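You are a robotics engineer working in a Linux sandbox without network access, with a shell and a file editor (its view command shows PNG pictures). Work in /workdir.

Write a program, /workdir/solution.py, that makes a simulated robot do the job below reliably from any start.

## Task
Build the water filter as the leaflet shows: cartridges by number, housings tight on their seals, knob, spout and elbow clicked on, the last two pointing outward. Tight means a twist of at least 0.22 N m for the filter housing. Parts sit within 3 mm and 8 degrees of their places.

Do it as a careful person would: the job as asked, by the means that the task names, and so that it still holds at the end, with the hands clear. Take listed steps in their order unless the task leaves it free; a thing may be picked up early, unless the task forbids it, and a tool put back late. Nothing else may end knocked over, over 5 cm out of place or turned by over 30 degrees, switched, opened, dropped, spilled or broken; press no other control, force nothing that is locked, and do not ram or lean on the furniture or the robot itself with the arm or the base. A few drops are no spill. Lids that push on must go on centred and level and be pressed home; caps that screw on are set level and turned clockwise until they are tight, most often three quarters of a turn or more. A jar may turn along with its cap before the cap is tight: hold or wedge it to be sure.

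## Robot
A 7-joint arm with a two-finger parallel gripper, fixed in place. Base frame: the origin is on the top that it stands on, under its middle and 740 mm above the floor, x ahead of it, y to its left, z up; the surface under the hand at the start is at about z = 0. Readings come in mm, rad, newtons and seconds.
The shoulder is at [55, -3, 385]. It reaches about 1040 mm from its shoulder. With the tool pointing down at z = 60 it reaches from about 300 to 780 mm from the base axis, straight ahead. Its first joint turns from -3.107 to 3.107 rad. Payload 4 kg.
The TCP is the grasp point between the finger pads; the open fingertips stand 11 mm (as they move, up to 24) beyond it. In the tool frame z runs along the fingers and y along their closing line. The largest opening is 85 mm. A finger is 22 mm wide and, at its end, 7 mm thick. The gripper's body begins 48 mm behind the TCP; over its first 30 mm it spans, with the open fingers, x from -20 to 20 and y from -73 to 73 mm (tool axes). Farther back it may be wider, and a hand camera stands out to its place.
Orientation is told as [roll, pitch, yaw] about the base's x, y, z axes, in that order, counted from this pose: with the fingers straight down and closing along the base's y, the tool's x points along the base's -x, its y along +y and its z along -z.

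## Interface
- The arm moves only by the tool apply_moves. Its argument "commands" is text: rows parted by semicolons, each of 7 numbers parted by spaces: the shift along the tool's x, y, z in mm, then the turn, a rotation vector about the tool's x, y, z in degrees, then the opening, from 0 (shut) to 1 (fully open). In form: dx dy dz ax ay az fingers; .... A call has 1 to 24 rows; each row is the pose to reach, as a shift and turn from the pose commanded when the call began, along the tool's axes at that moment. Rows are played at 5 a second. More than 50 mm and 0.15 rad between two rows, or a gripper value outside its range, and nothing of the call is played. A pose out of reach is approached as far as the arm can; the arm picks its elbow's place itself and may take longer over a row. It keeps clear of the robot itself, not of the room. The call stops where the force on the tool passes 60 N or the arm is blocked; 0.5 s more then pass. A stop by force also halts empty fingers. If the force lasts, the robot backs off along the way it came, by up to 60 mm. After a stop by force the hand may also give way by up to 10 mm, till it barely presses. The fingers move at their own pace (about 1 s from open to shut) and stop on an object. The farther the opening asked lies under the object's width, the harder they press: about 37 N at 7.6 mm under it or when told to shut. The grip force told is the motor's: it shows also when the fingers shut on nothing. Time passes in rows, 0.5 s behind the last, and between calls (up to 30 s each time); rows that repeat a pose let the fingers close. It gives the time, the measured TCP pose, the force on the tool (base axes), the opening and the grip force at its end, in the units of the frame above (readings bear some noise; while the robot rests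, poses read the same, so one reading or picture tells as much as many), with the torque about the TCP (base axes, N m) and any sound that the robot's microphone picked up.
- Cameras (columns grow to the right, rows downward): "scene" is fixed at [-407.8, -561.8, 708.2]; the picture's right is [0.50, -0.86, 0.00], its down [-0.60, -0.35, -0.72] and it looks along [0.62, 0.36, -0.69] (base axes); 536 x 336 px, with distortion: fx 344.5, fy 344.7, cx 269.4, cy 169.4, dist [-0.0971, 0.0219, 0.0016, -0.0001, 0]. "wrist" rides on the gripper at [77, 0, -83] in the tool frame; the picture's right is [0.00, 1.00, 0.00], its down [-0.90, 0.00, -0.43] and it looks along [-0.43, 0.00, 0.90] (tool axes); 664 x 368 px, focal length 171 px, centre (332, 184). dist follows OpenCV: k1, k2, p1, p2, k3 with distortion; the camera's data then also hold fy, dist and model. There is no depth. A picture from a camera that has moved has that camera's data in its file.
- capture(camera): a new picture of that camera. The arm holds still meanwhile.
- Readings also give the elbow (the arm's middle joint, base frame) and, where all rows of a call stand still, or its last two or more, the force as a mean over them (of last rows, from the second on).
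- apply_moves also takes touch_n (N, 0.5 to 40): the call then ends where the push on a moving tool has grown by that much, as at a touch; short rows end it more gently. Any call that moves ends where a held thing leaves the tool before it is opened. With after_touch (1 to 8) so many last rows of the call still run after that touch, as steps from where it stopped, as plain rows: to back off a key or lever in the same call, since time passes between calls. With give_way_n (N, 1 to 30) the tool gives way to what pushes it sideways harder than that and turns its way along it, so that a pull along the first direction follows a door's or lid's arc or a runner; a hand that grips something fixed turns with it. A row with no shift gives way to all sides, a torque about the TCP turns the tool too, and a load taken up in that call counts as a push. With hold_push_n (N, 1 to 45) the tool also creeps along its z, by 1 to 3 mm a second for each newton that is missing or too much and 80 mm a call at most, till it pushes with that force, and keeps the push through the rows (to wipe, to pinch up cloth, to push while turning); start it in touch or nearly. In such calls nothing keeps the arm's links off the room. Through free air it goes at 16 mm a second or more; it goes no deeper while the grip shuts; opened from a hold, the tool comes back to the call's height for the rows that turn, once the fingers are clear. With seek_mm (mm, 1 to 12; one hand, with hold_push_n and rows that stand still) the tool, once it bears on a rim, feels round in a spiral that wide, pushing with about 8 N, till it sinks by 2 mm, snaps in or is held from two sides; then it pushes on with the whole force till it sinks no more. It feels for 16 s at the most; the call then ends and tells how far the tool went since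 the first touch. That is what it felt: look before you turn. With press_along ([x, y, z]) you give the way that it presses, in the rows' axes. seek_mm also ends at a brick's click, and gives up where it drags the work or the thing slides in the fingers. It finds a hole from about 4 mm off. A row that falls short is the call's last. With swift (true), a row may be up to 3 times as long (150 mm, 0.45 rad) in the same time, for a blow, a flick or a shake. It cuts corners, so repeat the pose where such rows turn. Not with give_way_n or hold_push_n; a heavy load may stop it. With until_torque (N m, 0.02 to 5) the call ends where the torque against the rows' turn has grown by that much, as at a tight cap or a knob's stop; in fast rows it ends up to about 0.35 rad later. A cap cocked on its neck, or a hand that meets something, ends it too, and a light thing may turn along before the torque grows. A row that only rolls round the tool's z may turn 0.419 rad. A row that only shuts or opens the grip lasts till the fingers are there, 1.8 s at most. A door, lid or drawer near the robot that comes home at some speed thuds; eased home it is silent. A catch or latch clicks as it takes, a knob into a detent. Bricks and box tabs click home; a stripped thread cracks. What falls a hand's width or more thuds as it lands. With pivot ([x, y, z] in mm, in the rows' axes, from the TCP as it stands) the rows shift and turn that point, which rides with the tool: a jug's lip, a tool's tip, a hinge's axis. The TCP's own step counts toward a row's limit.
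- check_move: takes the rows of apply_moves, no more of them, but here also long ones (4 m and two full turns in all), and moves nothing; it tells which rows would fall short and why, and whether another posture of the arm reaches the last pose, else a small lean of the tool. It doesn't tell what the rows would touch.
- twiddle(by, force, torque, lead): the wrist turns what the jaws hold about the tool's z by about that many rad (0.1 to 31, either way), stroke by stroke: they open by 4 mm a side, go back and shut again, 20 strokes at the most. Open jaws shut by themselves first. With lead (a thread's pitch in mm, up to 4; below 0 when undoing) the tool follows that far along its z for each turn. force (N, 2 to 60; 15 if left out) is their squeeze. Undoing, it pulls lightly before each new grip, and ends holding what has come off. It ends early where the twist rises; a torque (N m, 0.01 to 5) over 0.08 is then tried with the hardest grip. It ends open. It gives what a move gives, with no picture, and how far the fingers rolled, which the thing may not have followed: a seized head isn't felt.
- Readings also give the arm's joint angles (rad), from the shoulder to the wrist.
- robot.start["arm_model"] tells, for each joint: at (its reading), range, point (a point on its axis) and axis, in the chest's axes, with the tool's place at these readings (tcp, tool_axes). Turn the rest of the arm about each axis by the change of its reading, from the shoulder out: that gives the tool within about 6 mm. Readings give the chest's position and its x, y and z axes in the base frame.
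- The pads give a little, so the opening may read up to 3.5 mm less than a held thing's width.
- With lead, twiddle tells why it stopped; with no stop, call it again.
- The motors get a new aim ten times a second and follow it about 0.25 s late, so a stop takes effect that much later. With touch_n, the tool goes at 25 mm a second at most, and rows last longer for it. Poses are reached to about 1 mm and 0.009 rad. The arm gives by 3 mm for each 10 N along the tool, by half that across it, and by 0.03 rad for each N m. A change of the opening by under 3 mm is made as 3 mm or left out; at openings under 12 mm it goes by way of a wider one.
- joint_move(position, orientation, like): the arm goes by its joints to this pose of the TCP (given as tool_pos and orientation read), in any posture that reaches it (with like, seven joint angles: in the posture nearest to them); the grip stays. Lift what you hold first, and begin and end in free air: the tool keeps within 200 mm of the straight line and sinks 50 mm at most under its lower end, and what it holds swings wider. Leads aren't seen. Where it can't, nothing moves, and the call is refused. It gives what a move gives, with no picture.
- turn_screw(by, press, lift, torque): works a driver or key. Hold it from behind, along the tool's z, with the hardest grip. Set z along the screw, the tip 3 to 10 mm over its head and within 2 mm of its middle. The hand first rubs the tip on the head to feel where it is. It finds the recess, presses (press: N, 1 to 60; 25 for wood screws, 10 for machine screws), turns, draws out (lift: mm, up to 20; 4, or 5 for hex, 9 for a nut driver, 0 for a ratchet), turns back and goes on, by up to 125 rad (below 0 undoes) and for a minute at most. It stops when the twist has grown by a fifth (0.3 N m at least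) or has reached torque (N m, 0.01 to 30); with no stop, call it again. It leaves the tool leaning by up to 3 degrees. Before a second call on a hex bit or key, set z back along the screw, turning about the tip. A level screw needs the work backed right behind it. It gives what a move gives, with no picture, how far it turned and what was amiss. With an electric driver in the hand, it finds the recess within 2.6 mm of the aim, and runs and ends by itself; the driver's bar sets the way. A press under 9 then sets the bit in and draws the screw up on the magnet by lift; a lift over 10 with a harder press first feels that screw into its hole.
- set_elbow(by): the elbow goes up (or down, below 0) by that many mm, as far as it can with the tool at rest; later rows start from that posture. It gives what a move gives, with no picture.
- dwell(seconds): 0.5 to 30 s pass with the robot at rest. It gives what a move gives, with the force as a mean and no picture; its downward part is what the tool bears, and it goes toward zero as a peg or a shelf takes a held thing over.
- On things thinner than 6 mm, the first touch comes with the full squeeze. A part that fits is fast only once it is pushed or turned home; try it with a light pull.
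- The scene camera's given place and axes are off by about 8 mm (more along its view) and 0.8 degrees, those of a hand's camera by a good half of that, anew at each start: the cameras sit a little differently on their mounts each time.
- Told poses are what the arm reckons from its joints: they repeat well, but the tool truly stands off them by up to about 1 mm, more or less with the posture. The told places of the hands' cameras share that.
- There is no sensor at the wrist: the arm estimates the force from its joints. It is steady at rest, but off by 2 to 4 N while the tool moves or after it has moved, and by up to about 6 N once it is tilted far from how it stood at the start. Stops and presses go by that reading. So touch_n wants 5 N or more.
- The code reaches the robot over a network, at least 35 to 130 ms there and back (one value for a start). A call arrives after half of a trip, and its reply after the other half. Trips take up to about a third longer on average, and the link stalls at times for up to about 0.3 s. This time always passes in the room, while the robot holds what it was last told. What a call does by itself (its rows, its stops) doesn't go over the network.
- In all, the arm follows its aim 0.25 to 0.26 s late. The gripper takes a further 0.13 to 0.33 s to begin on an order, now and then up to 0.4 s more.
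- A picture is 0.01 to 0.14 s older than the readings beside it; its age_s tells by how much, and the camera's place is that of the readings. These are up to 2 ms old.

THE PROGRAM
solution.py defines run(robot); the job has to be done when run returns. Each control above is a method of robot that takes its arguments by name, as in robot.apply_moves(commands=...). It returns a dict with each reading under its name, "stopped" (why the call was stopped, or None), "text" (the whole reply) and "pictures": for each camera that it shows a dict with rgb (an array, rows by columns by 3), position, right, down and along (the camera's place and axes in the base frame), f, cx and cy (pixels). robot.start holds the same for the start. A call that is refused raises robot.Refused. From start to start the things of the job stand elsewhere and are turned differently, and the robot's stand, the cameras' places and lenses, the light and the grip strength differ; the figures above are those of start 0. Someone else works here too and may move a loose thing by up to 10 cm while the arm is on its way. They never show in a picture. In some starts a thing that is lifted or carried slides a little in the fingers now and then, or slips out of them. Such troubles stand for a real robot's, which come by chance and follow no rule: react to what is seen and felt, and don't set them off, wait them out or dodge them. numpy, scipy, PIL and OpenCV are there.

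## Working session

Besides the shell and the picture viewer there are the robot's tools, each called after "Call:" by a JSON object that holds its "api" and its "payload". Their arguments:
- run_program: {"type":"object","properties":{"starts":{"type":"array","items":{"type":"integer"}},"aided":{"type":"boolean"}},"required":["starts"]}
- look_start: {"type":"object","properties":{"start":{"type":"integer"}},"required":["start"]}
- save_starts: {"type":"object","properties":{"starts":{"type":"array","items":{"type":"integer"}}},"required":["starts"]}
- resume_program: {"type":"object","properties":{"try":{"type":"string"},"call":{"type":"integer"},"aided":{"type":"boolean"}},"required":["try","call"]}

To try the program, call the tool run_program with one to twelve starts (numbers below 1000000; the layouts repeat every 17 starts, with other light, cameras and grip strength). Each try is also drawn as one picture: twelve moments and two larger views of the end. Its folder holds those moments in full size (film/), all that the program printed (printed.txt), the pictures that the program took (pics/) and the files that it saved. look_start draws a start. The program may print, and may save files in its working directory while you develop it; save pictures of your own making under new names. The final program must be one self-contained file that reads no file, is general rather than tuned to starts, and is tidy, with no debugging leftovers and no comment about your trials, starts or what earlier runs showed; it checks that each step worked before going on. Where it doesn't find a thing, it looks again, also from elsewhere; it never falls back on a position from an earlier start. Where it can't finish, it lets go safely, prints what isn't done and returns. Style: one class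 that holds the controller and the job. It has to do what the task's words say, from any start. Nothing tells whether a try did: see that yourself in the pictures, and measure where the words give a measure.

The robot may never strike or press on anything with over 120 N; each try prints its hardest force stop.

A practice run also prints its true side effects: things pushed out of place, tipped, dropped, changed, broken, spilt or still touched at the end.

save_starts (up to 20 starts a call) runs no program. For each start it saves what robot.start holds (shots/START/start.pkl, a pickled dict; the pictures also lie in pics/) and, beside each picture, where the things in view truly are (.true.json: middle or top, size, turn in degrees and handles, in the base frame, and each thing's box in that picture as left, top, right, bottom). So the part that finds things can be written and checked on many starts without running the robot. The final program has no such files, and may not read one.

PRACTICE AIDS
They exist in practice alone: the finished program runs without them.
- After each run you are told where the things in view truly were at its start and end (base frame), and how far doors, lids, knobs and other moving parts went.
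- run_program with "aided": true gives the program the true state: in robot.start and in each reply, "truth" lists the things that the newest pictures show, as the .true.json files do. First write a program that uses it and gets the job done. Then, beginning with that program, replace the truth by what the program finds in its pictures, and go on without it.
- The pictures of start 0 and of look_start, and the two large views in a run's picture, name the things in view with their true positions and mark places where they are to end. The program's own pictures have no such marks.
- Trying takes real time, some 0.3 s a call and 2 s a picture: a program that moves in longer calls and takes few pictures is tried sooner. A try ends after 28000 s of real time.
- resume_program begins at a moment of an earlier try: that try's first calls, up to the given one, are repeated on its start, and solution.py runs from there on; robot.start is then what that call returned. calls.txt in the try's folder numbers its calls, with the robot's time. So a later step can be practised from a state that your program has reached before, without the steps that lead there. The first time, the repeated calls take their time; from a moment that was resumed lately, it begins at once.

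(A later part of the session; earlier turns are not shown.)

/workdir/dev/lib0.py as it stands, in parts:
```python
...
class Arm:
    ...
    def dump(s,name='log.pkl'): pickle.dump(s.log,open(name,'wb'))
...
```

View /workdir/v/a.png

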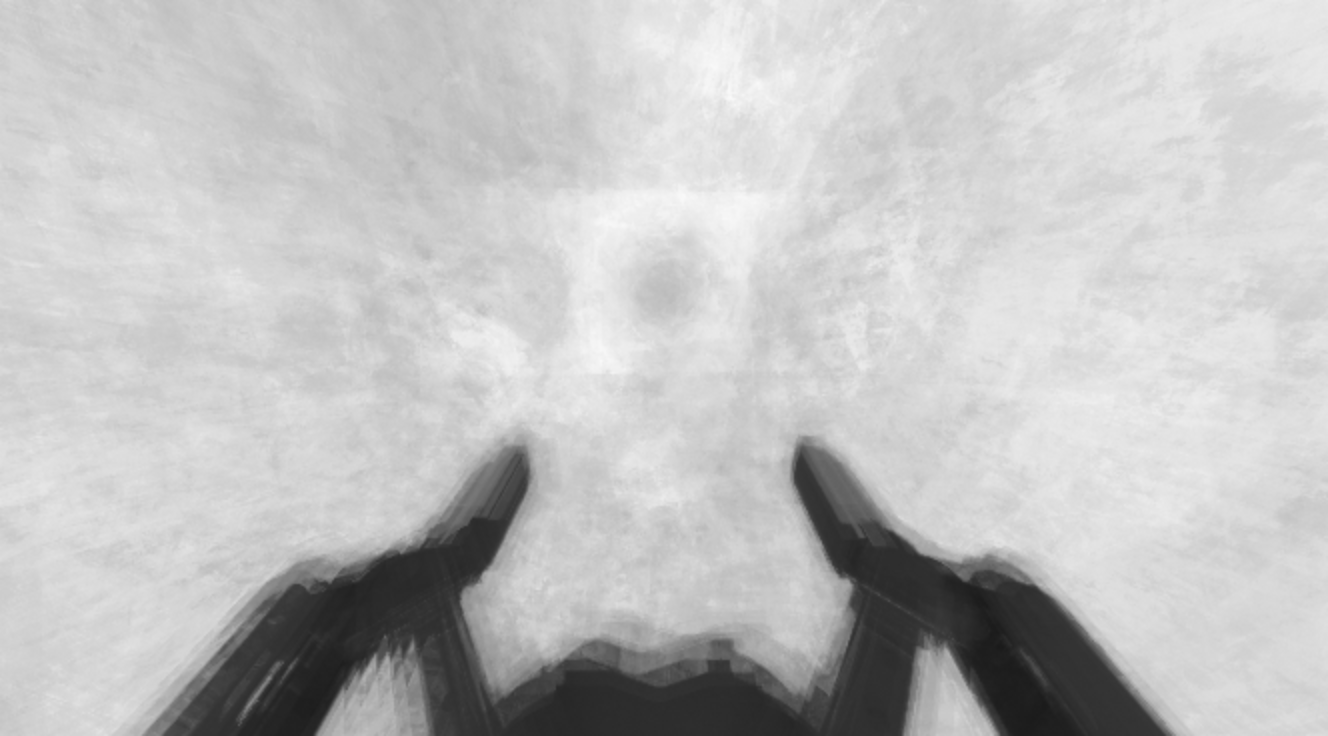

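```bash
cd /workdir && cat > src/a_geom.py <<'E'
"""Builds the water filter with a 7-joint arm, a parallel gripper and the wrist camera.

Lengths are in mm and angles in rad. A pose is a 4 x 4 matrix. An aim is a pose of the hand
with a level closing line: (x, y, z, heading, lean). The camera stands out toward the heading,
and a lean above 0 tips the wrist that way.
"""
from types import SimpleNamespace as Record

import cv2
import numpy as np
from scipy import ndimage
from scipy.optimize import least_squares
from scipy.spatial.transform import Rotation

PI = np.pi

# ---------------------------------------------------------------------------- geometry


def wrap(angle):
    return (angle + PI) % (2 * PI) - PI


def length(vectors):
    return np.linalg.norm(vectors, axis=-1)


def unit(vectors):
    return vectors / (length(vectors)[..., None] + 1e-12)


def pose_of(shift=(0, 0, 0), turn=(0, 0, 0)):
    pose = np.eye(4)
    pose[:3, :3] = Rotation.from_rotvec(turn).as_matrix()
    pose[:3, 3] = shift
    return pose


def standing(x, y, z=0.0, yaw=0.0):
    return pose_of((x, y, z), (0, 0, yaw))


def yaw_of(pose):
    return np.arctan2(pose[1, 0], pose[0, 0])


def tilt_of(pose):
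    return np.arccos(np.clip(pose[2, 2], -1, 1))


def carried(pose, points):
    """Points given in the axes of a pose, in the axes around it."""
    return np.asarray(points, float) @ pose[:3, :3].T + pose[:3, 3]


def local(pose, points):
    """Points in the axes of a pose."""
    return (np.asarray(points, float) - pose[:3, 3]) @ pose[:3, :3]


def circle(radius, z=0.0, count=16):
    angles = np.arange(count) * 2 * PI / count
    return np.stack([radius * np.cos(angles), radius * np.sin(angles), np.full(count, z)], 1)


def lattice(xs, ys, zs):
    return np.stack(np.meshgrid(xs, ys, zs, indexing='ij'), -1).astype(float)


def ramp(values, zero, one):
    return np.clip((values - zero) / (one - zero), 0, 1)

E
cat > src/c_see.py <<'E'

# ---------------------------------------------------------------------------- pictures

OPEN_HAND = [(55, 368), (135, 272), (200, 255), (248, 208), (276, 208), (278, 250), (255, 298),
             (409, 298), (386, 250), (388, 208), (416, 208), (464, 255), (529, 268), (609, 368)]
SHUT_HAND = [(55, 368), (135, 262), (248, 195), (416, 195), (529, 262), (609, 368)]


def colour_gain(images):
    """Factors for red, green and blue that make white neutral and the table's green 1."""
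    rgb = np.concatenate([image[:200:4, ::4].reshape(-1, 3) for image in images]) + 4.0
    warmth = np.log(rgb[:, 0] / rgb[:, 2])
    pale = rgb[(abs(warmth - 0.1) < 0.22) & (rgb.max(1) < 245)]
    pale = pale[pale[:, 1] > np.percentile(pale[:, 1], 85)]
    white = np.median(pale / pale[:, 1:2], 0)
    wood = rgb[warmth - np.log(white[0] / white[2]) > 0.42]
    return 1 / (white * np.percentile(wood[:, 1], 60))


def colour_maps(image, gain):
    """The balanced picture, and for each colour how much (0 to 1) each pixel has of it."""
    rgb = ((image + 4.0) * gain).astype(np.float32)
    r, g, b = np.moveaxis(np.log(cv2.GaussianBlur(rgb, (0, 0), 0.6) + 0.03), 2, 0)
    red = ramp(r - 2 * g + b, 0.08, 0.3) * ramp(r - b, 0.25, 0.4)
    green = ramp(np.minimum(g - r, g - b), 0.05, 0.2)
    blue = ramp(b - r, 0.12, 0.4) * ramp(b - g, 0.0, 0.12)
    grey = ramp(r - b, 0.38, 0.2) * ramp(b - r, 0.35, 0.15) * (1 - green)
    return dict(rgb=rgb, red=red, green=green, blue=blue, grey=grey,
                wood=ramp(r - b, 0.24, 0.38) * (1 - red) * ramp(g, -1.7, -1.2),
                white=grey * ramp(b, -0.45, -0.05),
                black=ramp(r, -0.15, -0.5) * ramp(r - b, 0.5, 0.3) * (1 - green) * (1 - blue))


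def make_view(picture, fingers_open):
    told = np.eye(4)
    axes = np.array([picture['right'], picture['down'], picture['along']]).T
    told[:3, :3] = Rotation.from_matrix(axes).as_matrix()
    told[:3, 3] = picture['position']
    clear = np.zeros(picture['rgb'].shape[:2], np.float32)
    clear[2:-2, 2:-2] = 1
    cv2.fillPoly(clear, [np.array(OPEN_HAND if fingers_open else SHUT_HAND)], 0)
    return Record(image=picture['rgb'], told=told, pose=told, clear=clear, maps=None,
                  f=picture['f'], centre=np.array([picture['cx'], picture['cy']]) - 0.5)


def project(view, points, pose=None):
    q = local(view.pose if pose is None else pose, points)
    pixels = q[..., :2] / np.maximum(q[..., 2:], 1.0) * view.f + view.centre
    return np.where(q[..., 2:] > 1, np.clip(pixels, -5000, 5000), -5000)


def sample(image, pixels):
    """An image's values at any array of pixels, 0 outside it."""
    flat = pixels.reshape(-1, 2).astype(np.float32)
    grid = np.resize(flat, (len(flat) // 512 + 1, 512, 2))
    values = cv2.remap(image, grid, None, cv2.INTER_LINEAR).reshape((-1,) + image.shape[2:])
    return values[:len(flat)].reshape(pixels.shape[:-1] + image.shape[2:])


def seen(views, points, *colours):
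    """For each colour, its mean over the views at these points; steep, near views count most."""
    total, sums = 1e-3, [0.0] * len(colours)
    for view in views:
        pixels = project(view, points)
        way = view.pose[:3, 3] - points
        weight = sample(view.clear, pixels) * (way[..., 2] / length(way)) ** 3 * 400 / length(way)
        total = total + weight
        sums = [s + weight * sample(view.maps[c], pixels) for s, c in zip(sums, colours)]
    return [s / np.maximum(total, 0.3) for s in sums]


def find_edges(view, pixels, normals, colour, reach):
    """Where, within reach along the outward normals, the colour ends; and which were found."""
    steps = np.arange(-reach - 2.5, reach + 2.51, 0.5)
    path = pixels[:, None] + normals[:, None] * steps[:, None]
    slope = length(ndimage.gaussian_filter1d(sample(view.maps['rgb'], path), 1.3, 1, 1))
    share = sample(view.maps[colour], path)
    before, at, after = slope[:, 3:-5], slope[:, 4:-4], slope[:, 5:-3]
    fall = (share[:, :-8] - share[:, 8:]) * (at >= before) * (at >= after)
    rows = np.arange(len(pixels))
    best = np.argmax(fall * np.sqrt(at), 1)
    before, at, after = before[rows, best], at[rows, best], after[rows, best]
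    offset = steps[best + 4] + 0.25 * (before - after) / np.minimum(before - 2 * at + after, -1e-9)
    found = pixels + normals * np.clip(offset, -reach - 1, reach + 1)[:, None]
    return found, (fall[rows, best] > 0.3) & (sample(view.clear, found) > 0.99)


def match_outline(view, outline, reach):
    """Pairs an outline, pieces of (colour, points, tangents, inner point), with a view's edges."""
    pairs, count = [np.zeros((0, 7))], 0
    for colour, points, tangents, inner in outline:
        pixels = project(view, points)
        normals = unit((project(view, points + 0.1 * tangents) - pixels)[:, ::-1] * [1, -1])
        normals *= np.sign(((pixels - project(view, inner)) * normals).sum(1))[:, None]
        shown = sample(view.clear, pixels) > 0.99
        if shown.any():
            found, good = find_edges(view, pixels[shown], normals[shown], colour, reach)
            pairs.append(np.hstack([points[shown], found, normals[shown]])[good])
            count += shown.sum()
    pairs = np.vstack(pairs)
    return Record(view=view, points=pairs[:, :3], pixels=pairs[:, 3:5], normals=pairs[:, 5:],
                  count=count)


def misses(matches, motion, mount=None):
    """How many pixels each matched point lies off its edge after a motion of the thing."""
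    return np.concatenate([
        ((project(m.view, carried(motion, m.points), None if mount is None else m.view.told @ mount)
          - m.pixels) * m.normals).sum(1) for m in matches])


def base_outline(pose, view):
    """The rounded upper edges of the base where they stand out against what is behind."""
    eye, pieces = local(pose, view.pose[:3, 3]), []
    core = BASE_SIZE * [0.5, 0.5, 1] - BASE_ROUNDING
    for axis, count in ((0, 28), (1, 56)):
        along = np.eye(3)[1 - axis]
        for out in (np.eye(3)[axis], -np.eye(3)[axis]):
            middle = (out + [0, 0, 1]) * core
            if (eye - middle) @ out < 0:
                normal = unit(np.cross(along, eye - middle))
                middle = middle + BASE_ROUNDING * normal * np.sign(normal @ out)
                points = middle + np.linspace(-1, 1, count)[:, None] * along * (core - 5)
                pieces.append(('white', carried(pose, points), pose[:3, 1 - axis],
                               carried(pose, middle - 10 * out)))
    return pieces


def search_base(views):
    """The rough pose of the white slab with three blue spigots, or None."""
    step = 4
    grid = lattice(np.arange(-400, 900, step), np.arange(-850, 850, step), [BASE_SIZE[2]])[:, :, 0]
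    white = seen(views, grid, 'white')[0].astype(np.float32)
    patch = lattice(*[np.arange(-200, 201, step)] * 2, [0])[:, :, 0]
    guesses = []
    for yaw in np.arange(0, PI, 0.05):
        beyond = (abs(local(standing(0, 0, 0, yaw), patch)) - BASE_SIZE / 2)[..., :2].max(-1)
        inside, around = (beyond < 0) & (beyond > -25), (beyond > 0) & (beyond < 25)
        score = cv2.filter2D(white, -1, inside / inside.sum() - around / around.sum())
        guesses.append((score.max(), *grid.reshape(-1, 3)[score.argmax(), :2], yaw))
    score, x, y, yaw = max(guesses)
    spigots = np.vstack([circle(3, 62, 6) + (*socket, 0) for socket in SOCKETS])
    poses = [standing(x, y, 0, yaw), standing(x, y, 0, yaw - PI)]
    blue = [seen(views, carried(pose, spigots), 'blue')[0].mean() for pose in poses]
    DBG(score, blue)
    return poses[np.argmax(blue)] if score > 0.45 and max(blue) > 0.1 else None


def calibrate(views, base):
    """The camera's true seat on its mount and the base's pose, from the base's edges."""
    mount, values = np.eye(4), np.zeros(9)
    spread = np.array([50, 50, 0.5, 15, 15, 15, 0.025, 0.025, 0.025])

    def unpack(v):
        return base @ standing(v[0], v[1], 0, v[2]), pose_of(v[3:6], v[6:])

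    def errors(v):
        new_pose, new_mount = unpack(v)
        return np.r_[misses(matches, new_pose @ np.linalg.inv(pose), new_mount), v / spread]

    pose = base
    for reach in (12, 8, 4, 2, 1.5):
        matches = []
        for view in views:
            view.pose = view.told @ mount
            matches.append(match_outline(view, base_outline(pose, view), reach))
        result = least_squares(errors, values, loss='cauchy', f_scale=reach / 5, x_scale=spread)
        values = result.x
        pose, mount = unpack(values)
    support = (abs(result.fun[:-9]) < 1).sum() / max(1, sum(m.count for m in matches))
    DBG(values[3:6], np.degrees(values[6:]), support, np.median(abs(result.fun)))
    return mount, pose, support

E
cat > src/b_model.py <<'E'

BASE_SIZE = np.array([340.0, 110.0, 42.0])
BASE_ROUNDING = 2.0
SOCKETS = [(-85, 8), (0, 8), (85, 8)]
E
cat > off.py <<'E'
import glob,pickle,sys,time
VERB=[1]
def DBG(*a):
    if VERB[0]: print('   ',*[np.round(x,2) if not isinstance(x,str) else x for x in a])
for f in sorted(glob.glob('/workdir/src/*.py')): exec(compile(open(f).read(),f,'exec'))
np.set_printoptions(precision=2,suppress=True,linewidth=220)
STARTS=[0,18]+list(range(2,17))
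def load(s):
    V,T=pickle.load(open(f'/workdir/data/s{s}.pkl','rb'))
    views=[make_view(c,True) for _,c in V]; g=colour_gain([v.image for v in views[:11]])
    for v,(t,_) in zip(views,V): v.maps=colour_maps(v.image,g); v.tag=t
    return views,T
def tiles(ims,n):
    ims=list(ims)
    while len(ims)%n: ims.append(ims[0]*0)
    return np.vstack([np.hstack(ims[i:i+n]) for i in range(0,len(ims),n)])
E
cat > t3.py <<'E'
exec(open('off.py').read())
C={}
for s in STARTS:
    V,T=load(s); t0=time.time()
    b=[t for t in T if t['name']=='water filter base'][0]
    p=search_base([v for v in V if v.tag in 'AB']); t1=time.time()
    m,q,su=calibrate(V,p); C[s]=(m,q)
    print(s,p[:2,3]-b['centre'][:2],q[:2,3]-b['centre'][:2],np.degrees(wrap(yaw_of(q)-np.radians(b['yaw']))).round(2),'t %.1f %.1f'%(t1-t0,time.time()-t1))
pickle.dump(C,open('data/cal.pkl','wb'))
E
python t3.py
```

```text
    0.74 [0.02 0.63]
    [2.12 1.   3.79] [-0.18  0.04 -0.18] 0.95 0.12
0 [2. 2.] [-0.22 -0.04] -0.07 t 0.5 0.3
    0.76 [0.02 0.46]
    [-1.87  2.68 -0.22] [-0.32 -0.14  0.2 ] 0.99 0.12
18 [0. 3.] [0.2  0.79] 0.54 t 0.5 0.3
    0.71 [0.07 0.76]
    [-2.4   0.41 -1.96] [ 0.22 -0.02 -0.24] 0.93 0.1
2 [-1. -3.] [-0.66 -0.38] -0.0 t 0.5 0.3
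    0.78 [0.01 0.69]
    [ 2.5  -0.05  0.99] [-0.03 -0.07  0.46] 0.97 0.1
3 [-3.  1.] [-0.35  0.28] -0.05 t 0.5 0.3
    0.73 [0.01 0.35]
    [ 2.92  2.45 -2.14] [-0.54  0.04  0.3 ] 1.0 0.14
4 [-1. -1.] [ 0.32 -0.93] -0.48 t 0.5 0.2
    0.81 [0.01 0.73]
    [-0.99  2.77  5.17] [ 0.06  0.1  -0.04] 1.0 0.11
5 [-1. -2.] [ 0.1  -0.02] -0.41 t 0.5 0.2
    0.67 [0.04 0.29]
    [2.17 3.5  4.98] [-0.43 -0.03 -0.13] 0.95 0.15
6 [0. 3.] [0.05 0.25] 0.11 t 0.5 0.3
    0.82 [0.   0.71]
    [4.2  0.52 1.02] [ 0.1  -0.13  0.08] 0.99 0.09
7 [-4. -2.] [-0.75  0.01] -0.48 t 0.5 0.2
    0.78 [0.   0.52]
    [ 2.19 -0.26  1.02] [-0.08  0.33  0.12] 0.99 0.13
8 [-2. -1.] [-0.05 -0.16] 0.0 t 0.5 0.4
    0.75 [0.01 0.86]
    [ 1.22 -4.07  4.32] [-0.43 -0.42  0.11] 0.97 0.11
9 [-1.  1.] [-1.1  -0.73] 0.45 t 0.5 0.2
    0.79 [0.06 0.92]
    [ 1.72  2.33 -1.24] [ 0.31 -0.42  0.11] 0.99 0.1
10 [1. 0.] [-0.1  0. ] 0.01 t 0.5 0.3
    0.72 [0.03 0.45]
    [-4.57 -2.54 -8.05] [ 0.15  0.27 -0.04] 0.96 0.18
11 [ 0. -3.] [ 1.84 -0.18] 0.43 t 0.5 0.3
    0.66 [0.   0.81]
    [ 0.04  1.95 -1.99] [ 0.37  0.28 -0.21] 0.93 0.1
12 [-1.  1.] [0.87 1.12] -0.37 t 0.5 0.3
    0.75 [0.01 0.55]
    [ 4.36 -1.31  2.78] [ 0.6  -0.08  0.13] 0.98 0.11
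13 [-4.  0.] [-0.49 -0.3 ] -0.23 t 0.5 0.2
    0.7 [0.02 0.33]
    [2.99 0.42 1.65] [0.37 0.52 0.03] 0.96 0.09
14 [-1.  3.] [-0.21  0.27] 0.27 t 0.5 0.3
    0.7 [0.06 0.4 ]
    [-4.46 -0.92 -2.43] [ 0.13 -0.27 -0.19] 0.95 0.15
15 [ 3. -1.] [-0.21  0.49] 0.0 t 0.5 0.3
    0.75 [0.05 0.76]
    [ 0.97 -1.13  7.42] [ 0.46 -0.26  0.05] 0.98 0.11
16 [-1. -3.] [0.33 0.16] 0.28 t 0.5 0.3
```

```bash
cd /workdir && cat >> off.py <<'E'
def loadc(s):
    V,T=load(s); m,q=pickle.load(open('/workdir/data/cal.pkl','rb'))[s]
    for v in V: v.pose=v.told@m
    return V,T,q
COL=dict(wood=(20,60,110),white=(255,255,255),blue=(255,80,0),green=(0,255,0),red=(0,0,255),black=(160,0,160))
def comp(M): return np.clip(sum(m[...,None]*np.array(c) for m,c in zip(M,COL.values())),0,255).astype(np.uint8)
E
cat > t4.py <<'E'
exec(open('off.py').read())
ims=[]
for s in map(int,sys.argv[1:]):
    V,T,q=loadc(s); V=[v for v in V if v.tag!='D']
    for z in (28,100):
        g=carried(q,lattice(np.arange(-560,460,1.1),np.arange(270,-260,-1.1),[z])[:,:,0].transpose(1,0,2))
        ims.append(comp(seen(V,g,*COL)))
cv2.imwrite('v/a.png',tiles(ims,2))
E
python t4.py 2 8 12
```

```text
(no output)
```

View /workdir/v/a.png

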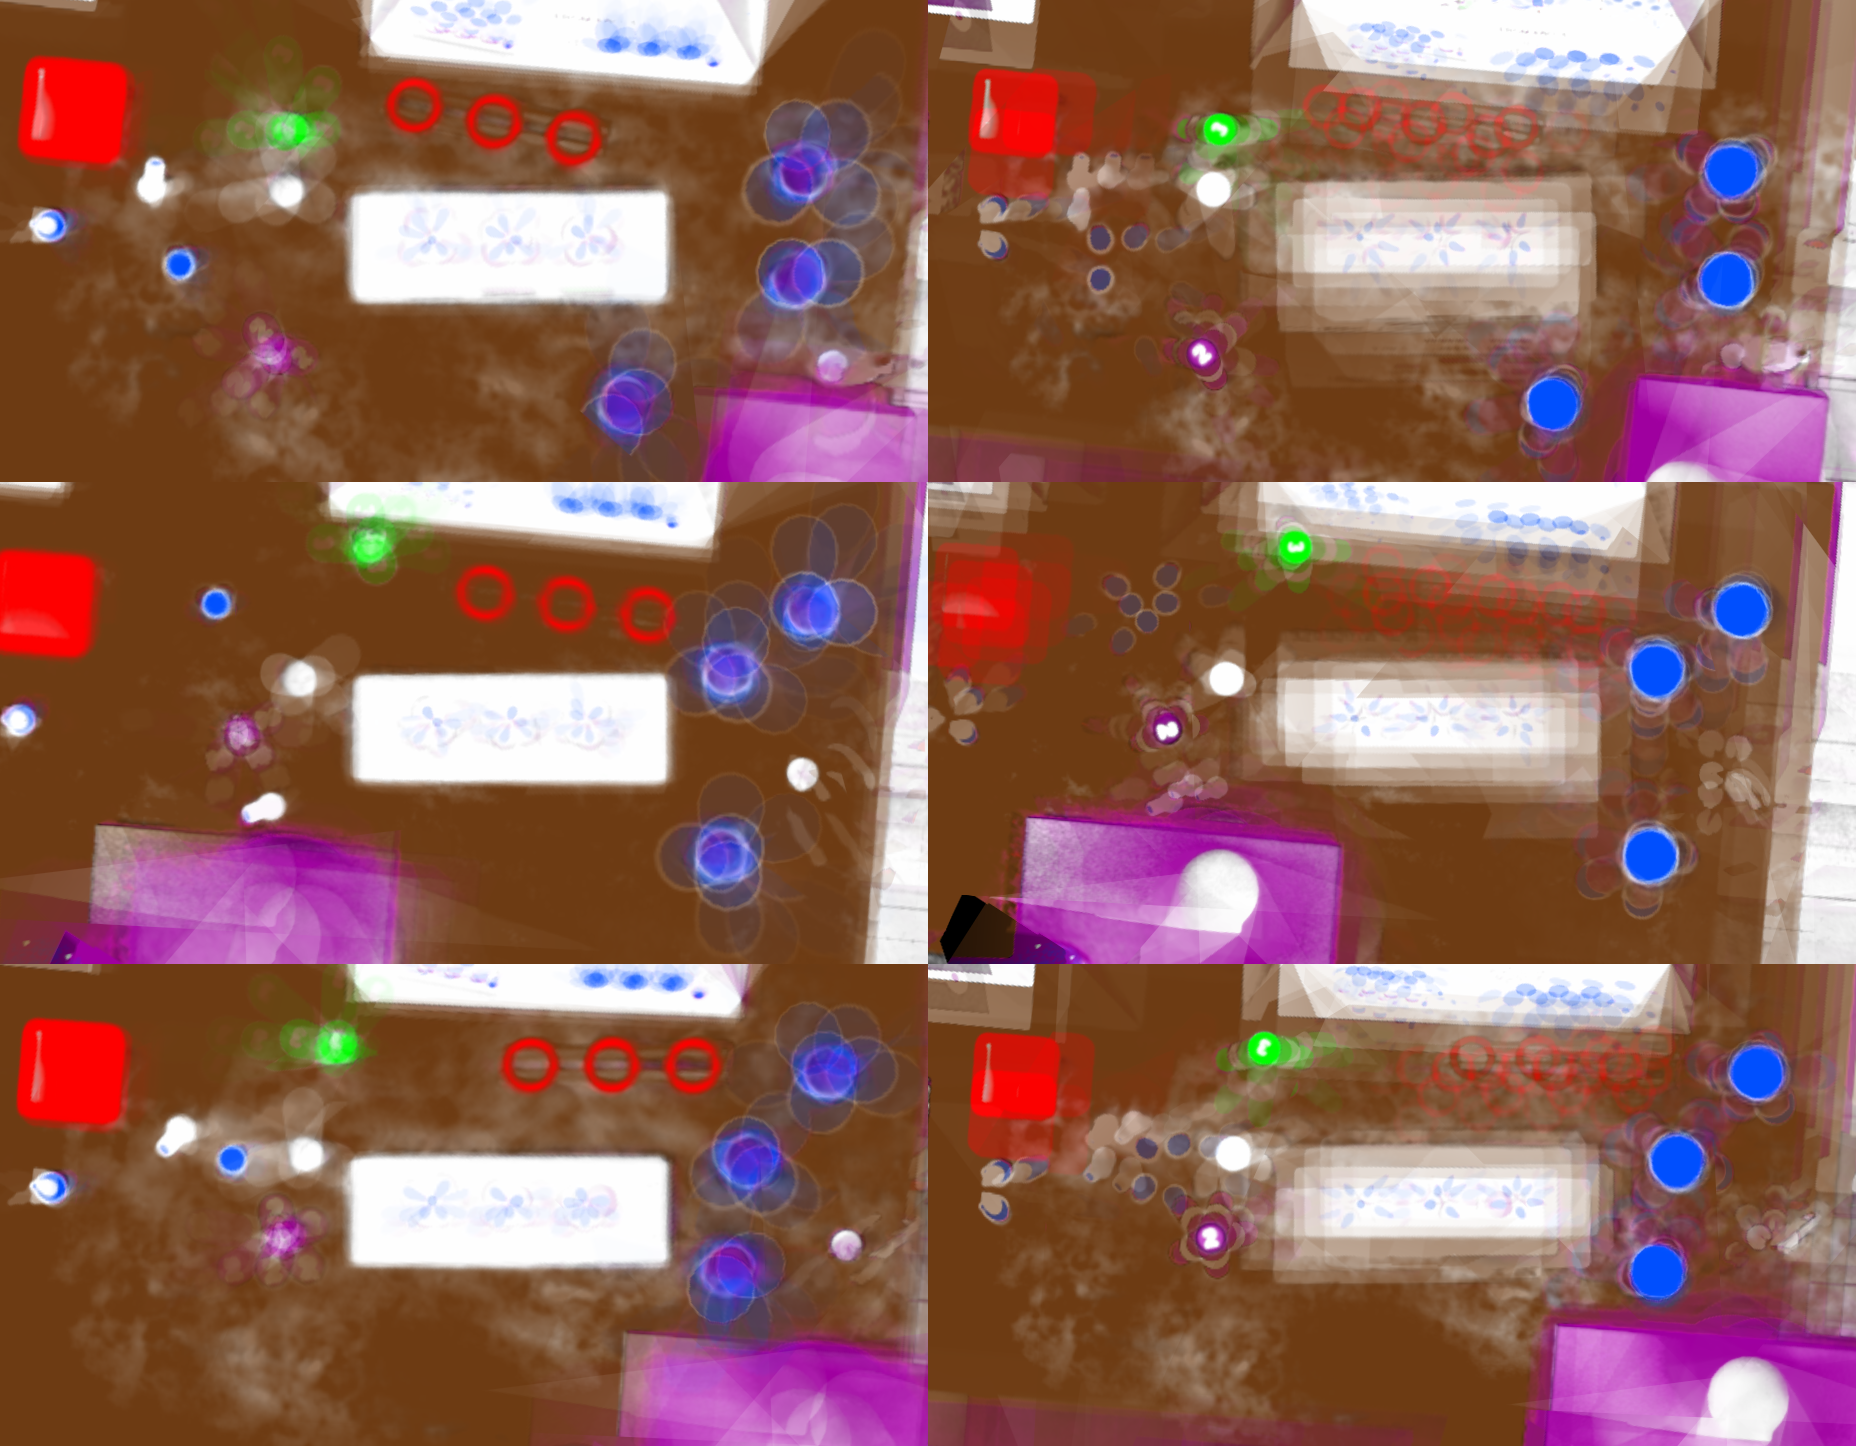

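```bash
cd /workdir && cat > src/b_model.py <<'E'

# ---------------------------------------------------------------------------- the kit

BASE_SIZE = np.array([340.0, 110.0, 42.0])
BASE_ROUNDING = 2.0
SOCKETS = [(-85, 8), (0, 8), (85, 8)]


def rod(colour, start, end, radius, bore=0.0):
    """A cylinder; a lone number is a height on the z axis. Glass and mirrors have no colour."""
    start, end = (np.array((0, 0, p) if np.isscalar(p) else p, float) for p in (start, end))
    axis = unit(end - start)
    side = unit(np.cross(axis, [0, 1, 0]))
    return Record(colour=colour, start=start, end=end, radius=radius, bore=bore, axis=axis,
                  sides=np.array([side, np.cross(axis, side)]), length=length(end - start))


def cartridge_rods(colour):
    return [rod(colour, 0, 35, 17.3), rod(None, 35, 65, 17.3), rod(colour, 65, 100, 17.3)]


def spout_rods():
    bend = [(26 - 26 * np.cos(a), 0, 100 + 26 * np.sin(a)) for a in np.linspace(0, PI, 7)]
    return ([rod(None, 0, 29, 17), rod('grey', 29, 30, 16.5), rod(None, 30, 100, 4),
             rod(None, bend[-1], (52, 0, 90), 4)]
            + [rod('grey', a, b, 4) for a, b in zip(bend, bend[1:])])


RODS = dict(
    housing=[rod('blue', 0, 14, 28), rod(None, 14, 97, 25), rod('blue', 97, 115, 27)],
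    mineral=cartridge_rods('green'), sediment=cartridge_rods('white'), carbon=cartridge_rods('black'),
    seal=[rod('red', 0, 5, 27.5, bore=23)],
    knob=[rod('blue', 0, 26, 14)],
    elbow=[rod('white', 0, 36, 13), rod('white', (0, 0, 26), (26, 0, 26), 8),
           rod('blue', (26, 0, 26), (30, 0, 26), 7)],
    spout=spout_rods())
E
cat >> off.py <<'E'
NAME={'filter housing':'housing','mineral cartridge':'mineral','sediment cartridge':'sediment','carbon cartridge':'carbon','housing seal':'seal','flow knob':'knob','inlet elbow':'elbow','gooseneck spout':'spout'}
def tpose(t):
    k=NAME[t['name']]; p=standing(*t['centre'][:2],t['foot_top_z'][0],np.radians(t['yaw']))
    return k,(p@standing(8.5,0,0,PI) if k=='elbow' else p@standing(-19.5,0) if k=='spout' else p)
def tparts(T): return [tpose(t) for t in T if t['name'] in NAME]
def crop(v,k,pose,size=300,draw=True):
    P=np.vstack([carried(pose,e+circle(r.radius,0,24)[:,:2]@r.sides) for r in RODS[k] for e in (r.start,r.end)]); uv=project(v,P)
    c=(uv.max(0)+uv.min(0))/2; s=size/((uv.max(0)-uv.min(0)).max()*1.15+8)
    M=np.array([[s,0,size/2-s*c[0]],[0,s,size/2-s*c[1]]]); im=cv2.warpAffine(np.ascontiguousarray(v.image[:,:,::-1]),M,(size,size),flags=cv2.INTER_CUBIC)
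    if draw:
        for p in (uv-c)*s+size/2: cv2.circle(im,(int(round(p[0])),int(round(p[1]))),1,(0,255,255),-1)
    return im
E
cat > t5.py <<'E'
exec(open('off.py').read())
L=pickle.load(open('runs/003_start1/log.pkl','rb')); T=L[0][1]['truth']
V=[make_view(r['pictures']['wrist'],True) for t,r in L if 'wrist' in r['pictures']]; g=colour_gain([v.image for v in V])
for v in V: v.maps=colour_maps(v.image,g)
m,q,_=calibrate(V,standing(436,-77,0,np.radians(-49))); print(q[:2,3])
for v in V: v.pose=v.told@m
P={}
for k,p in tparts(T): P.setdefault(k,p)
ims=[crop(V[i-(i>9)],k,P[k],380) for k,I in (('housing',(6,13,16)),('spout',(15,16,13,12)),('elbow',(23,22,20)),('carbon',(6,22)),('mineral',(11,)),('knob',(20,)),('sediment',(21,))) for i in I]
cv2.imwrite('v/a.png',tiles(ims,5))
E
python t5.py
```

```text
    [ 2.37 -3.52 -9.86] [ 0.33 -0.08  0.18] 0.97 0.15
[436.31 -76.65]
```

View /workdir/v/a.png

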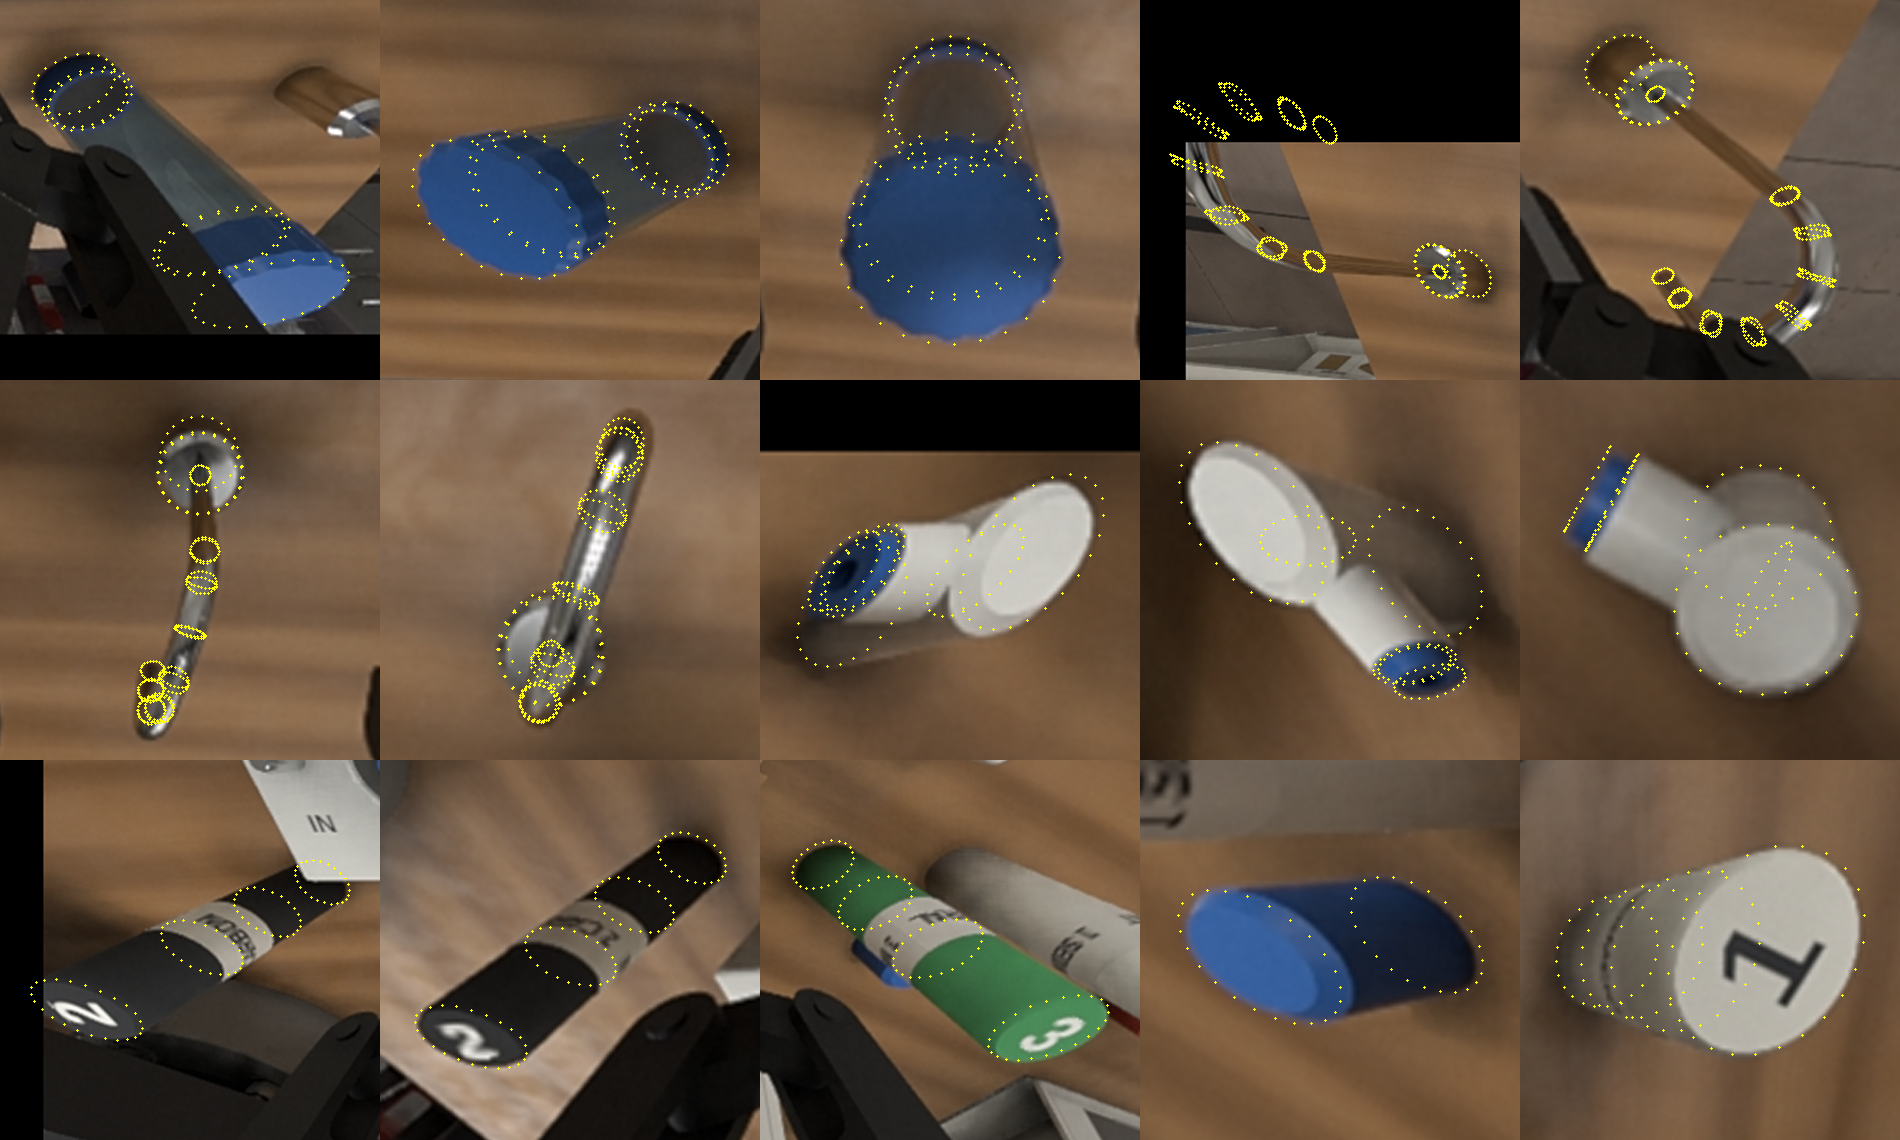

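```bash
cd /workdir && python - <<'E'
s=open('src/b_model.py').read()
i=s.index('def cartridge_rods')
s=s[:i]+'''def cartridge_rods(colour):
    return [rod(colour, 0, 38, 17), rod(None, 38, 62, 17), rod(colour, 62, 100, 17)]


def spout_rods():
    bend = [(26 - 26 * np.cos(a), 0, 102 + 26 * np.sin(a)) for a in np.linspace(0, PI, 7)]
    return ([rod(None, 0, 29, 16.5), rod('grey', 29, 30, 16.5), rod(None, 30, 102, 4),
             rod(None, bend[-1], (52, 0, 90), 4)]
            + [rod('grey', a, b, 3.5) for a, b in zip(bend, bend[1:])])


RODS = dict(
    housing=[rod('blue', 0, 13, 27.7), rod(None, 13, 97, 25), rod('blue', 97, 113, 26.6),
             rod('blue', 113, 115, 25)],
    mineral=cartridge_rods('green'),
    carbon=cartridge_rods('black'),
    sediment=cartridge_rods('white'),
    seal=[rod('red', 0, 5, 27.3, bore=23)],
    knob=[rod('blue', 0, 24, 14), rod('blue', 24, 26, 12)],
    elbow=[rod('white', 0, 34, 13), rod('white', 34, 36, 11),
           rod('white', (10, 0, 26), (26, 0, 26), 8), rod('blue', (26, 0, 26), (30, 0, 26), 6.5)],
    spout=spout_rods())


def skin(rods, step):
    """Points about a step apart all over the rods, and the colour at each."""
    points, colours = [], []
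    for piece in rods:
        rings = [(piece.radius, t) for t in np.linspace(0, piece.length, int(piece.length / step) + 2)]
        rings += [(r, t) for r in np.arange(piece.bore, piece.radius, step) for t in (0, piece.length)]
        for radius, t in rings:
            ring = circle(radius, count=int(2 * PI * radius / step) + 3)[:, :2] @ piece.sides
            points.append(piece.start + t * piece.axis + ring)
            colours += [piece.colour] * len(ring)
    return np.vstack(points), np.array(colours, object)


def distance_to_rods(rods, points):
    """How far points lie outside the rods; below 0 inside."""
    nearest = np.inf
    for piece in rods:
        offset = points - (piece.start + piece.end) / 2
        over = np.stack([abs(offset @ piece.axis) - piece.length / 2,
                         length(offset @ piece.sides.T) - piece.radius], -1)
        nearest = np.minimum(nearest, length(np.maximum(over, 0)) + np.minimum(over.max(-1), 0))
    return nearest


def distance_to_box(low, high, points):
    over = np.maximum(np.subtract(low, points), points - high)
    return length(np.maximum(over, 0)) + np.minimum(over.max(-1), 0)
'''
open('src/b_model.py','w').write(s)
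E
cat > src/d_find.py <<'E'

def part_outline(kind, pose, view):
    """The coloured stretches of a part's silhouette."""
    eye, ring = local(pose, view.pose[:3, 3]), circle(1, count=32)[:, :2]
    hulls = []
    for piece in RODS[kind]:
        rims = [end + piece.radius * ring @ piece.sides for end in (piece.start, piece.end)]
        pixels = project(view, carried(pose, np.vstack(rims))).astype(np.float32)
        hulls.append(cv2.convexHull(pixels))
    pieces = []
    for piece, own in zip(RODS[kind], hulls):
        if piece.colour is None:
            continue
        points, tangents = [], []
        outward = circle(1, count=int(piece.radius * 3))[:, :2] @ piece.sides
        for end, facing in ((piece.start, -piece.axis), (piece.end, piece.axis)):
            edge = outward[(outward @ (eye - end) > piece.radius) != (facing @ (eye - end) > 0)]
            points += list(end + piece.radius * edge)
            tangents += list(np.cross(edge, piece.axis))
        across = piece.sides @ (eye - piece.start)
        if length(across) > piece.radius:
            seen_length = piece.length * length(across) / length(eye - piece.start)
            for sign in (-1, 1):
                angle = np.arctan2(*across[::-1]) + sign * np.arccos(piece.radius / length(across))
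                flank = piece.start + piece.radius * np.array([np.cos(angle), np.sin(angle)]) @ piece.sides
                for t in np.linspace(0, piece.length, int(seen_length / 2) + 2)[1:-1]:
                    points.append(flank + t * piece.axis)
                    tangents.append(piece.axis)
        if points:
            points = carried(pose, points)
            outer = [all(cv2.pointPolygonTest(hull, tuple(pixel), True) < 0.05
                         for hull in hulls if hull is not own) for pixel in project(view, points)]
            pieces.append((piece.colour, points[outer], np.array(tangents)[outer] @ pose[:3, :3].T,
                           carried(pose, (piece.start + piece.end) / 2)))
    return pieces


def fit(views, kind, pose, spread, reaches=(5, 2.5, 1.5), frame=None):
    """Moves a thing until its outline lies on the views' edges.

    spread tells how far it may shift along and turn about the axes of frame (upright axes
    through the thing if left out). Gives the pose and the share of the outline that was found.
    """
    frame = pose_of(pose[:3, 3]) if frame is None else frame
    spread = np.r_[spread, 0.4]
    free = np.flatnonzero(spread)
    start, values = np.linalg.inv(frame) @ pose, np.zeros(len(free))

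    def unpack(v):
        full = np.zeros(7)
        full[free] = v * spread[free]
        return frame @ pose_of(full[:3], full[3:6]) @ start, full[6]

    def errors(v):
        new_pose, blur = unpack(v)
        return np.r_[misses(matches, new_pose @ np.linalg.inv(pose)) + blur, v * 0.7]

    for reach in reaches:
        matches = [match_outline(view, base_outline(pose, view) if kind == 'base'
                                 else part_outline(kind, pose, view), reach) for view in views]
        result = least_squares(errors, values, loss='soft_l1', f_scale=reach / 5, xtol=1e-4)
        values = result.x
        pose = unpack(values)[0]
    return pose, (abs(result.fun[:-len(free)]) < 1).sum() / max(20, sum(m.count for m in matches))


def top_view_probes(kind, rest):
    """Points on and just beside a resting part as seen from above: (point, colour, weight)."""
    points, colours = skin(RODS[kind], 1.0)
    points = carried(rest, points)
    corner = points[:, :2].min(0) - 12
    cells = ((points[:, :2] - corner) / 2).round().astype(int)
    top = np.full(cells.max(0) + 7, -1)
    order = np.argsort(points[:, 2])
    top[tuple(cells[order].T)] = order
    gap, nearest = ndimage.distance_transform_edt(top < 0, return_indices=True)
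    depth = ndimage.distance_transform_edt(top >= 0)
    top = top[tuple(nearest)]
    probes = []
    for zone, sign in (((depth > 1) & (depth < 4), 1), ((gap > 1) & (gap < 4), -1)):
        spots = np.argwhere(zone & colours[top].astype(bool))
        spots = spots[np.argsort(np.arange(len(spots)) * 0.618 % 1)[:48]]
        probes += [((*(corner + 2 * spot), points[top[tuple(spot)], 2]), colours[top[tuple(spot)]],
                    sign / len(spots)) for spot in spots]
    return probes


def search_part(views, kind, rest, area, half, count, turns):
    """The likeliest poses, as (score, pose), of a part that rests so within half around area."""
    step, layer, rim = 2, 7, 70
    grid = carried(area, lattice(*[np.arange(-h, h + 1, step) for h in half], [0])[:, :, 0])
    probes, layers = top_view_probes(kind, rest), {}
    for point, colour, _ in probes:
        level = round(point[2] / layer)
        if (level, colour) not in layers:
            share = seen(views, grid + (0, 0, level * layer), colour)[0]
            layers[level, colour] = np.pad(share.astype(np.float32), rim, 'edge')
    best, best_yaw = np.full(grid.shape[:2], -1.0), np.zeros(grid.shape[:2])
    for yaw in np.arange(turns) * 2 * PI / turns:
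        cells = carried(standing(0, 0, 0, yaw), [probe[0] for probe in probes])[:, :2] / step + rim
        score = sum(weight * layers[round(point[2] / layer), colour][i:i + len(grid), j:j + len(grid[0])]
                    for (point, colour, weight), (i, j) in zip(probes, cells.round().astype(int)))
        best_yaw[score > best] = yaw
        best = np.maximum(best, score)
    found = []
    for _ in range(count):
        peak = np.unravel_index(best.argmax(), best.shape)
        found.append((best[peak], standing(*grid[peak], best_yaw[peak] + yaw_of(area)) @ rest))
        best[length(grid - grid[peak]) < 25] = -1
    return found

E
cat > t6.py <<'E'
exec(open('off.py').read())
R={}
for s in STARTS:
    V,T,q=loadc(s); V=[v for v in V if v.tag!='D']; P=tparts(T); t0=time.time()
    for k in RODS:
        n=3 if k in('housing','seal') else 1
        c=search_part(V,k,standing(0,0,16 if k=='seal' else 0),q@standing(-30,10),(510,290),n+4,36 if k in('elbow','spout') else 1)
        for sc,p in c:
            W=sorted([v for v in V if sample(v.clear,project(v,p[:3,3]+[0,0,20]))>0],key=lambda v:length(v.pose[:3,3]-p[:3,3]))[:5]
            p2,su=fit(W,k,p,(10,10,0,0,0,.3 if k in('elbow','spout') else 0),(3,1.5)) if W else (p,0)
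            kk,tp=min(P,key=lambda x:length(x[1][:2,3]-p[:2,3])); d=length(tp[:2,3]-p[:2,3])
            R.setdefault(k,[]).append((s,kk==k and d<10,kk if d<35 else str(local(q,p[:3,3])[:2].round()),round(float(sc),2),round(float(su),2),round(float(length(tp[:2,3]-p2[:2,3])),1),round(float(np.degrees(wrap(yaw_of(p2)-yaw_of(tp)))),1)))
print(time.time()-t0)
for k,L in R.items():
    G=[x for x in L if x[1]]; B=[x for x in L if not x[1]]
    print(k,len(G),'worst true',[(x[0],x[3],x[4]) for x in sorted(G,key=lambda x:x[3]+x[4])[:5]],'err',np.percentile([x[5] for x in G],[50,90,100]), np.abs([x[6] for x in G]).max() if k in('elbow','spout') else '')
    print('    false',[(x[0],*x[2:5]) for x in sorted(B,key=lambda x:-x[3]-x[4])[:4]])
    print('    false',[(x[0],*x[2:5]) for x in sorted(B,key=lambda x:-x[3]-x[4]) if x[2][0]=='['][:5])
E
python t6.py
```

```text
6.418957471847534
housing 50 worst true [(15, 0.62, 0.55), (13, 0.66, 0.6), (3, 0.56, 0.71), (9, 0.71, 0.59), (11, 0.68, 0.63)] err [0.8 1.6 3.6] 
    false [(16, 'housing', 0.39, 0.41), (11, 'housing', 0.31, 0.43), (18, 'housing', 0.32, 0.37), (16, 'housing', 0.3, 0.38)]
    false [(3, '[-540. -236.]', 0.47, 0.06), (3, '[-540. -262.]', 0.41, 0.04), (4, '[-528.  -90.]', 0.37, 0.03), (7, '[ 188. -280.]', 0.33, 0.03), (18, '[-506. -204.]', 0.33, 0.01)]
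mineral 17 worst true [(8, 0.76, 0.79), (10, 0.67, 0.91), (11, 0.7, 0.89), (0, 0.79, 0.81), (2, 0.79, 0.82)] err [0.8  1.28 2.7 ] 
    false [(9, 'mineral', 0.23, 0.15), (15, 'mineral', 0.18, 0.16), (0, 'mineral', 0.17, 0.16), (5, 'mineral', 0.18, 0.13)]
    false [(12, '[-134.  180.]', 0.08, 0.07), (13, '[-150.  238.]', 0.08, 0.05), (16, '[-158.  284.]', 0.08, 0.03), (6, '[-110.  256.]', 0.05, 0.04), (3, '[-398.  132.]', 0.04, 0.03)]
carbon 17 worst true [(6, 0.39, 0.45), (8, 0.32, 0.56), (18, 0.4, 0.55), (0, 0.44, 0.54), (15, 0.37, 0.66)] err [0.7  1.18 2.5 ] 
    false [(14, '[ 402. -166.]', 0.29, 0.18), (15, '[ 454. -232.]', 0.24, 0.2), (4, '[-506.  -10.]', 0.32, 0.1), (4, '[-526. -128.]', 0.28, 0.14)]
    false [(14, '[ 402. -166.]', 0.29, 0.18), (15, '[ 454. -232.]', 0.24, 0.2), (4, '[-506.  -10.]', 0.32, 0.1), (4, '[-526. -128.]', 0.28, 0.14), (13, '[-498.   18.]', 0.32, 0.1)]
sediment 17 worst true [(12, 0.45, 0.64), (15, 0.5, 0.63), (0, 0.52, 0.63), (2, 0.5, 0.66), (6, 0.62, 0.57)] err [0.7  1.36 2.2 ] 
    false [(16, 'carbon', 0.31, 0.21), (8, 'carbon', 0.32, 0.19), (3, 'carbon', 0.31, 0.18), (3, '[184. 168.]', 0.21, 0.28)]
    false [(3, '[184. 168.]', 0.21, 0.28), (7, '[-460. -152.]', 0.42, 0.05), (10, '[-526.  166.]', 0.3, 0.17), (12, '[-460.  262.]', 0.38, 0.09), (2, '[-460.  260.]', 0.38, 0.08)]
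seal 51 worst true [(15, 0.72, 0.73), (15, 0.77, 0.72), (15, 0.77, 0.73), (14, 0.86, 0.68), (18, 0.85, 0.7)] err [0.9 1.7 2.9] 
    false [(13, '[-506.  186.]', 0.3, 0.33), (13, '[-494.  246.]', 0.31, 0.31), (2, '[-508.  184.]', 0.31, 0.3), (12, '[-510.  188.]', 0.25, 0.34)]
    false [(13, '[-506.  186.]', 0.3, 0.33), (13, '[-494.  246.]', 0.31, 0.31), (2, '[-508.  184.]', 0.31, 0.3), (12, '[-510.  188.]', 0.25, 0.34), (12, '[-450.  182.]', 0.28, 0.3)]
knob 17 worst true [(10, 0.73, 0.68), (9, 0.64, 0.91), (12, 0.73, 0.83), (15, 0.67, 0.96), (18, 0.76, 0.88)] err [0.9  1.84 2.7 ] 
    false [(10, '[-510.  -98.]', 0.43, 0.57), (12, '[-502.   26.]', 0.41, 0.55), (7, '[-470. -160.]', 0.36, 0.55), (16, '[-502.  -32.]', 0.39, 0.51)]
    false [(10, '[-510.  -98.]', 0.43, 0.57), (12, '[-502.   26.]', 0.41, 0.55), (7, '[-470. -160.]', 0.36, 0.55), (16, '[-502.  -32.]', 0.39, 0.51), (2, '[-504.   24.]', 0.37, 0.52)]
elbow 17 worst true [(9, 0.67, 0.56), (15, 0.57, 0.67), (14, 0.69, 0.59), (18, 0.76, 0.58), (4, 0.78, 0.57)] err [1.   1.74 2.9 ] 2.7
    false [(5, 'spout', 0.6, 0.34), (12, '[162.  46.]', 0.57, 0.35), (8, 'spout', 0.58, 0.32), (16, '[128. 206.]', 0.55, 0.34)]
    false [(12, '[162.  46.]', 0.57, 0.35), (16, '[128. 206.]', 0.55, 0.34), (5, '[160.  46.]', 0.57, 0.31), (7, '[160.  48.]', 0.58, 0.3), (10, '[-540.  168.]', 0.58, 0.3)]
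spout 17 worst true [(2, 0.39, 0.36), (14, 0.43, 0.32), (15, 0.51, 0.44), (13, 0.6, 0.45), (3, 0.55, 0.55)] err [1.1  1.78 2.3 ] 3.9
    false [(18, 'elbow', 0.53, 0.31), (16, 'elbow', 0.51, 0.33), (6, 'elbow', 0.51, 0.3), (5, 'elbow', 0.46, 0.33)]
    false [(7, '[-478. -166.]', 0.44, 0.22), (6, '[-490.  -94.]', 0.39, 0.21), (10, '[-518. -106.]', 0.39, 0.19), (4, '[  8. 270.]', 0.33, 0.21), (2, '[-512.   24.]', 0.34, 0.18)]
```

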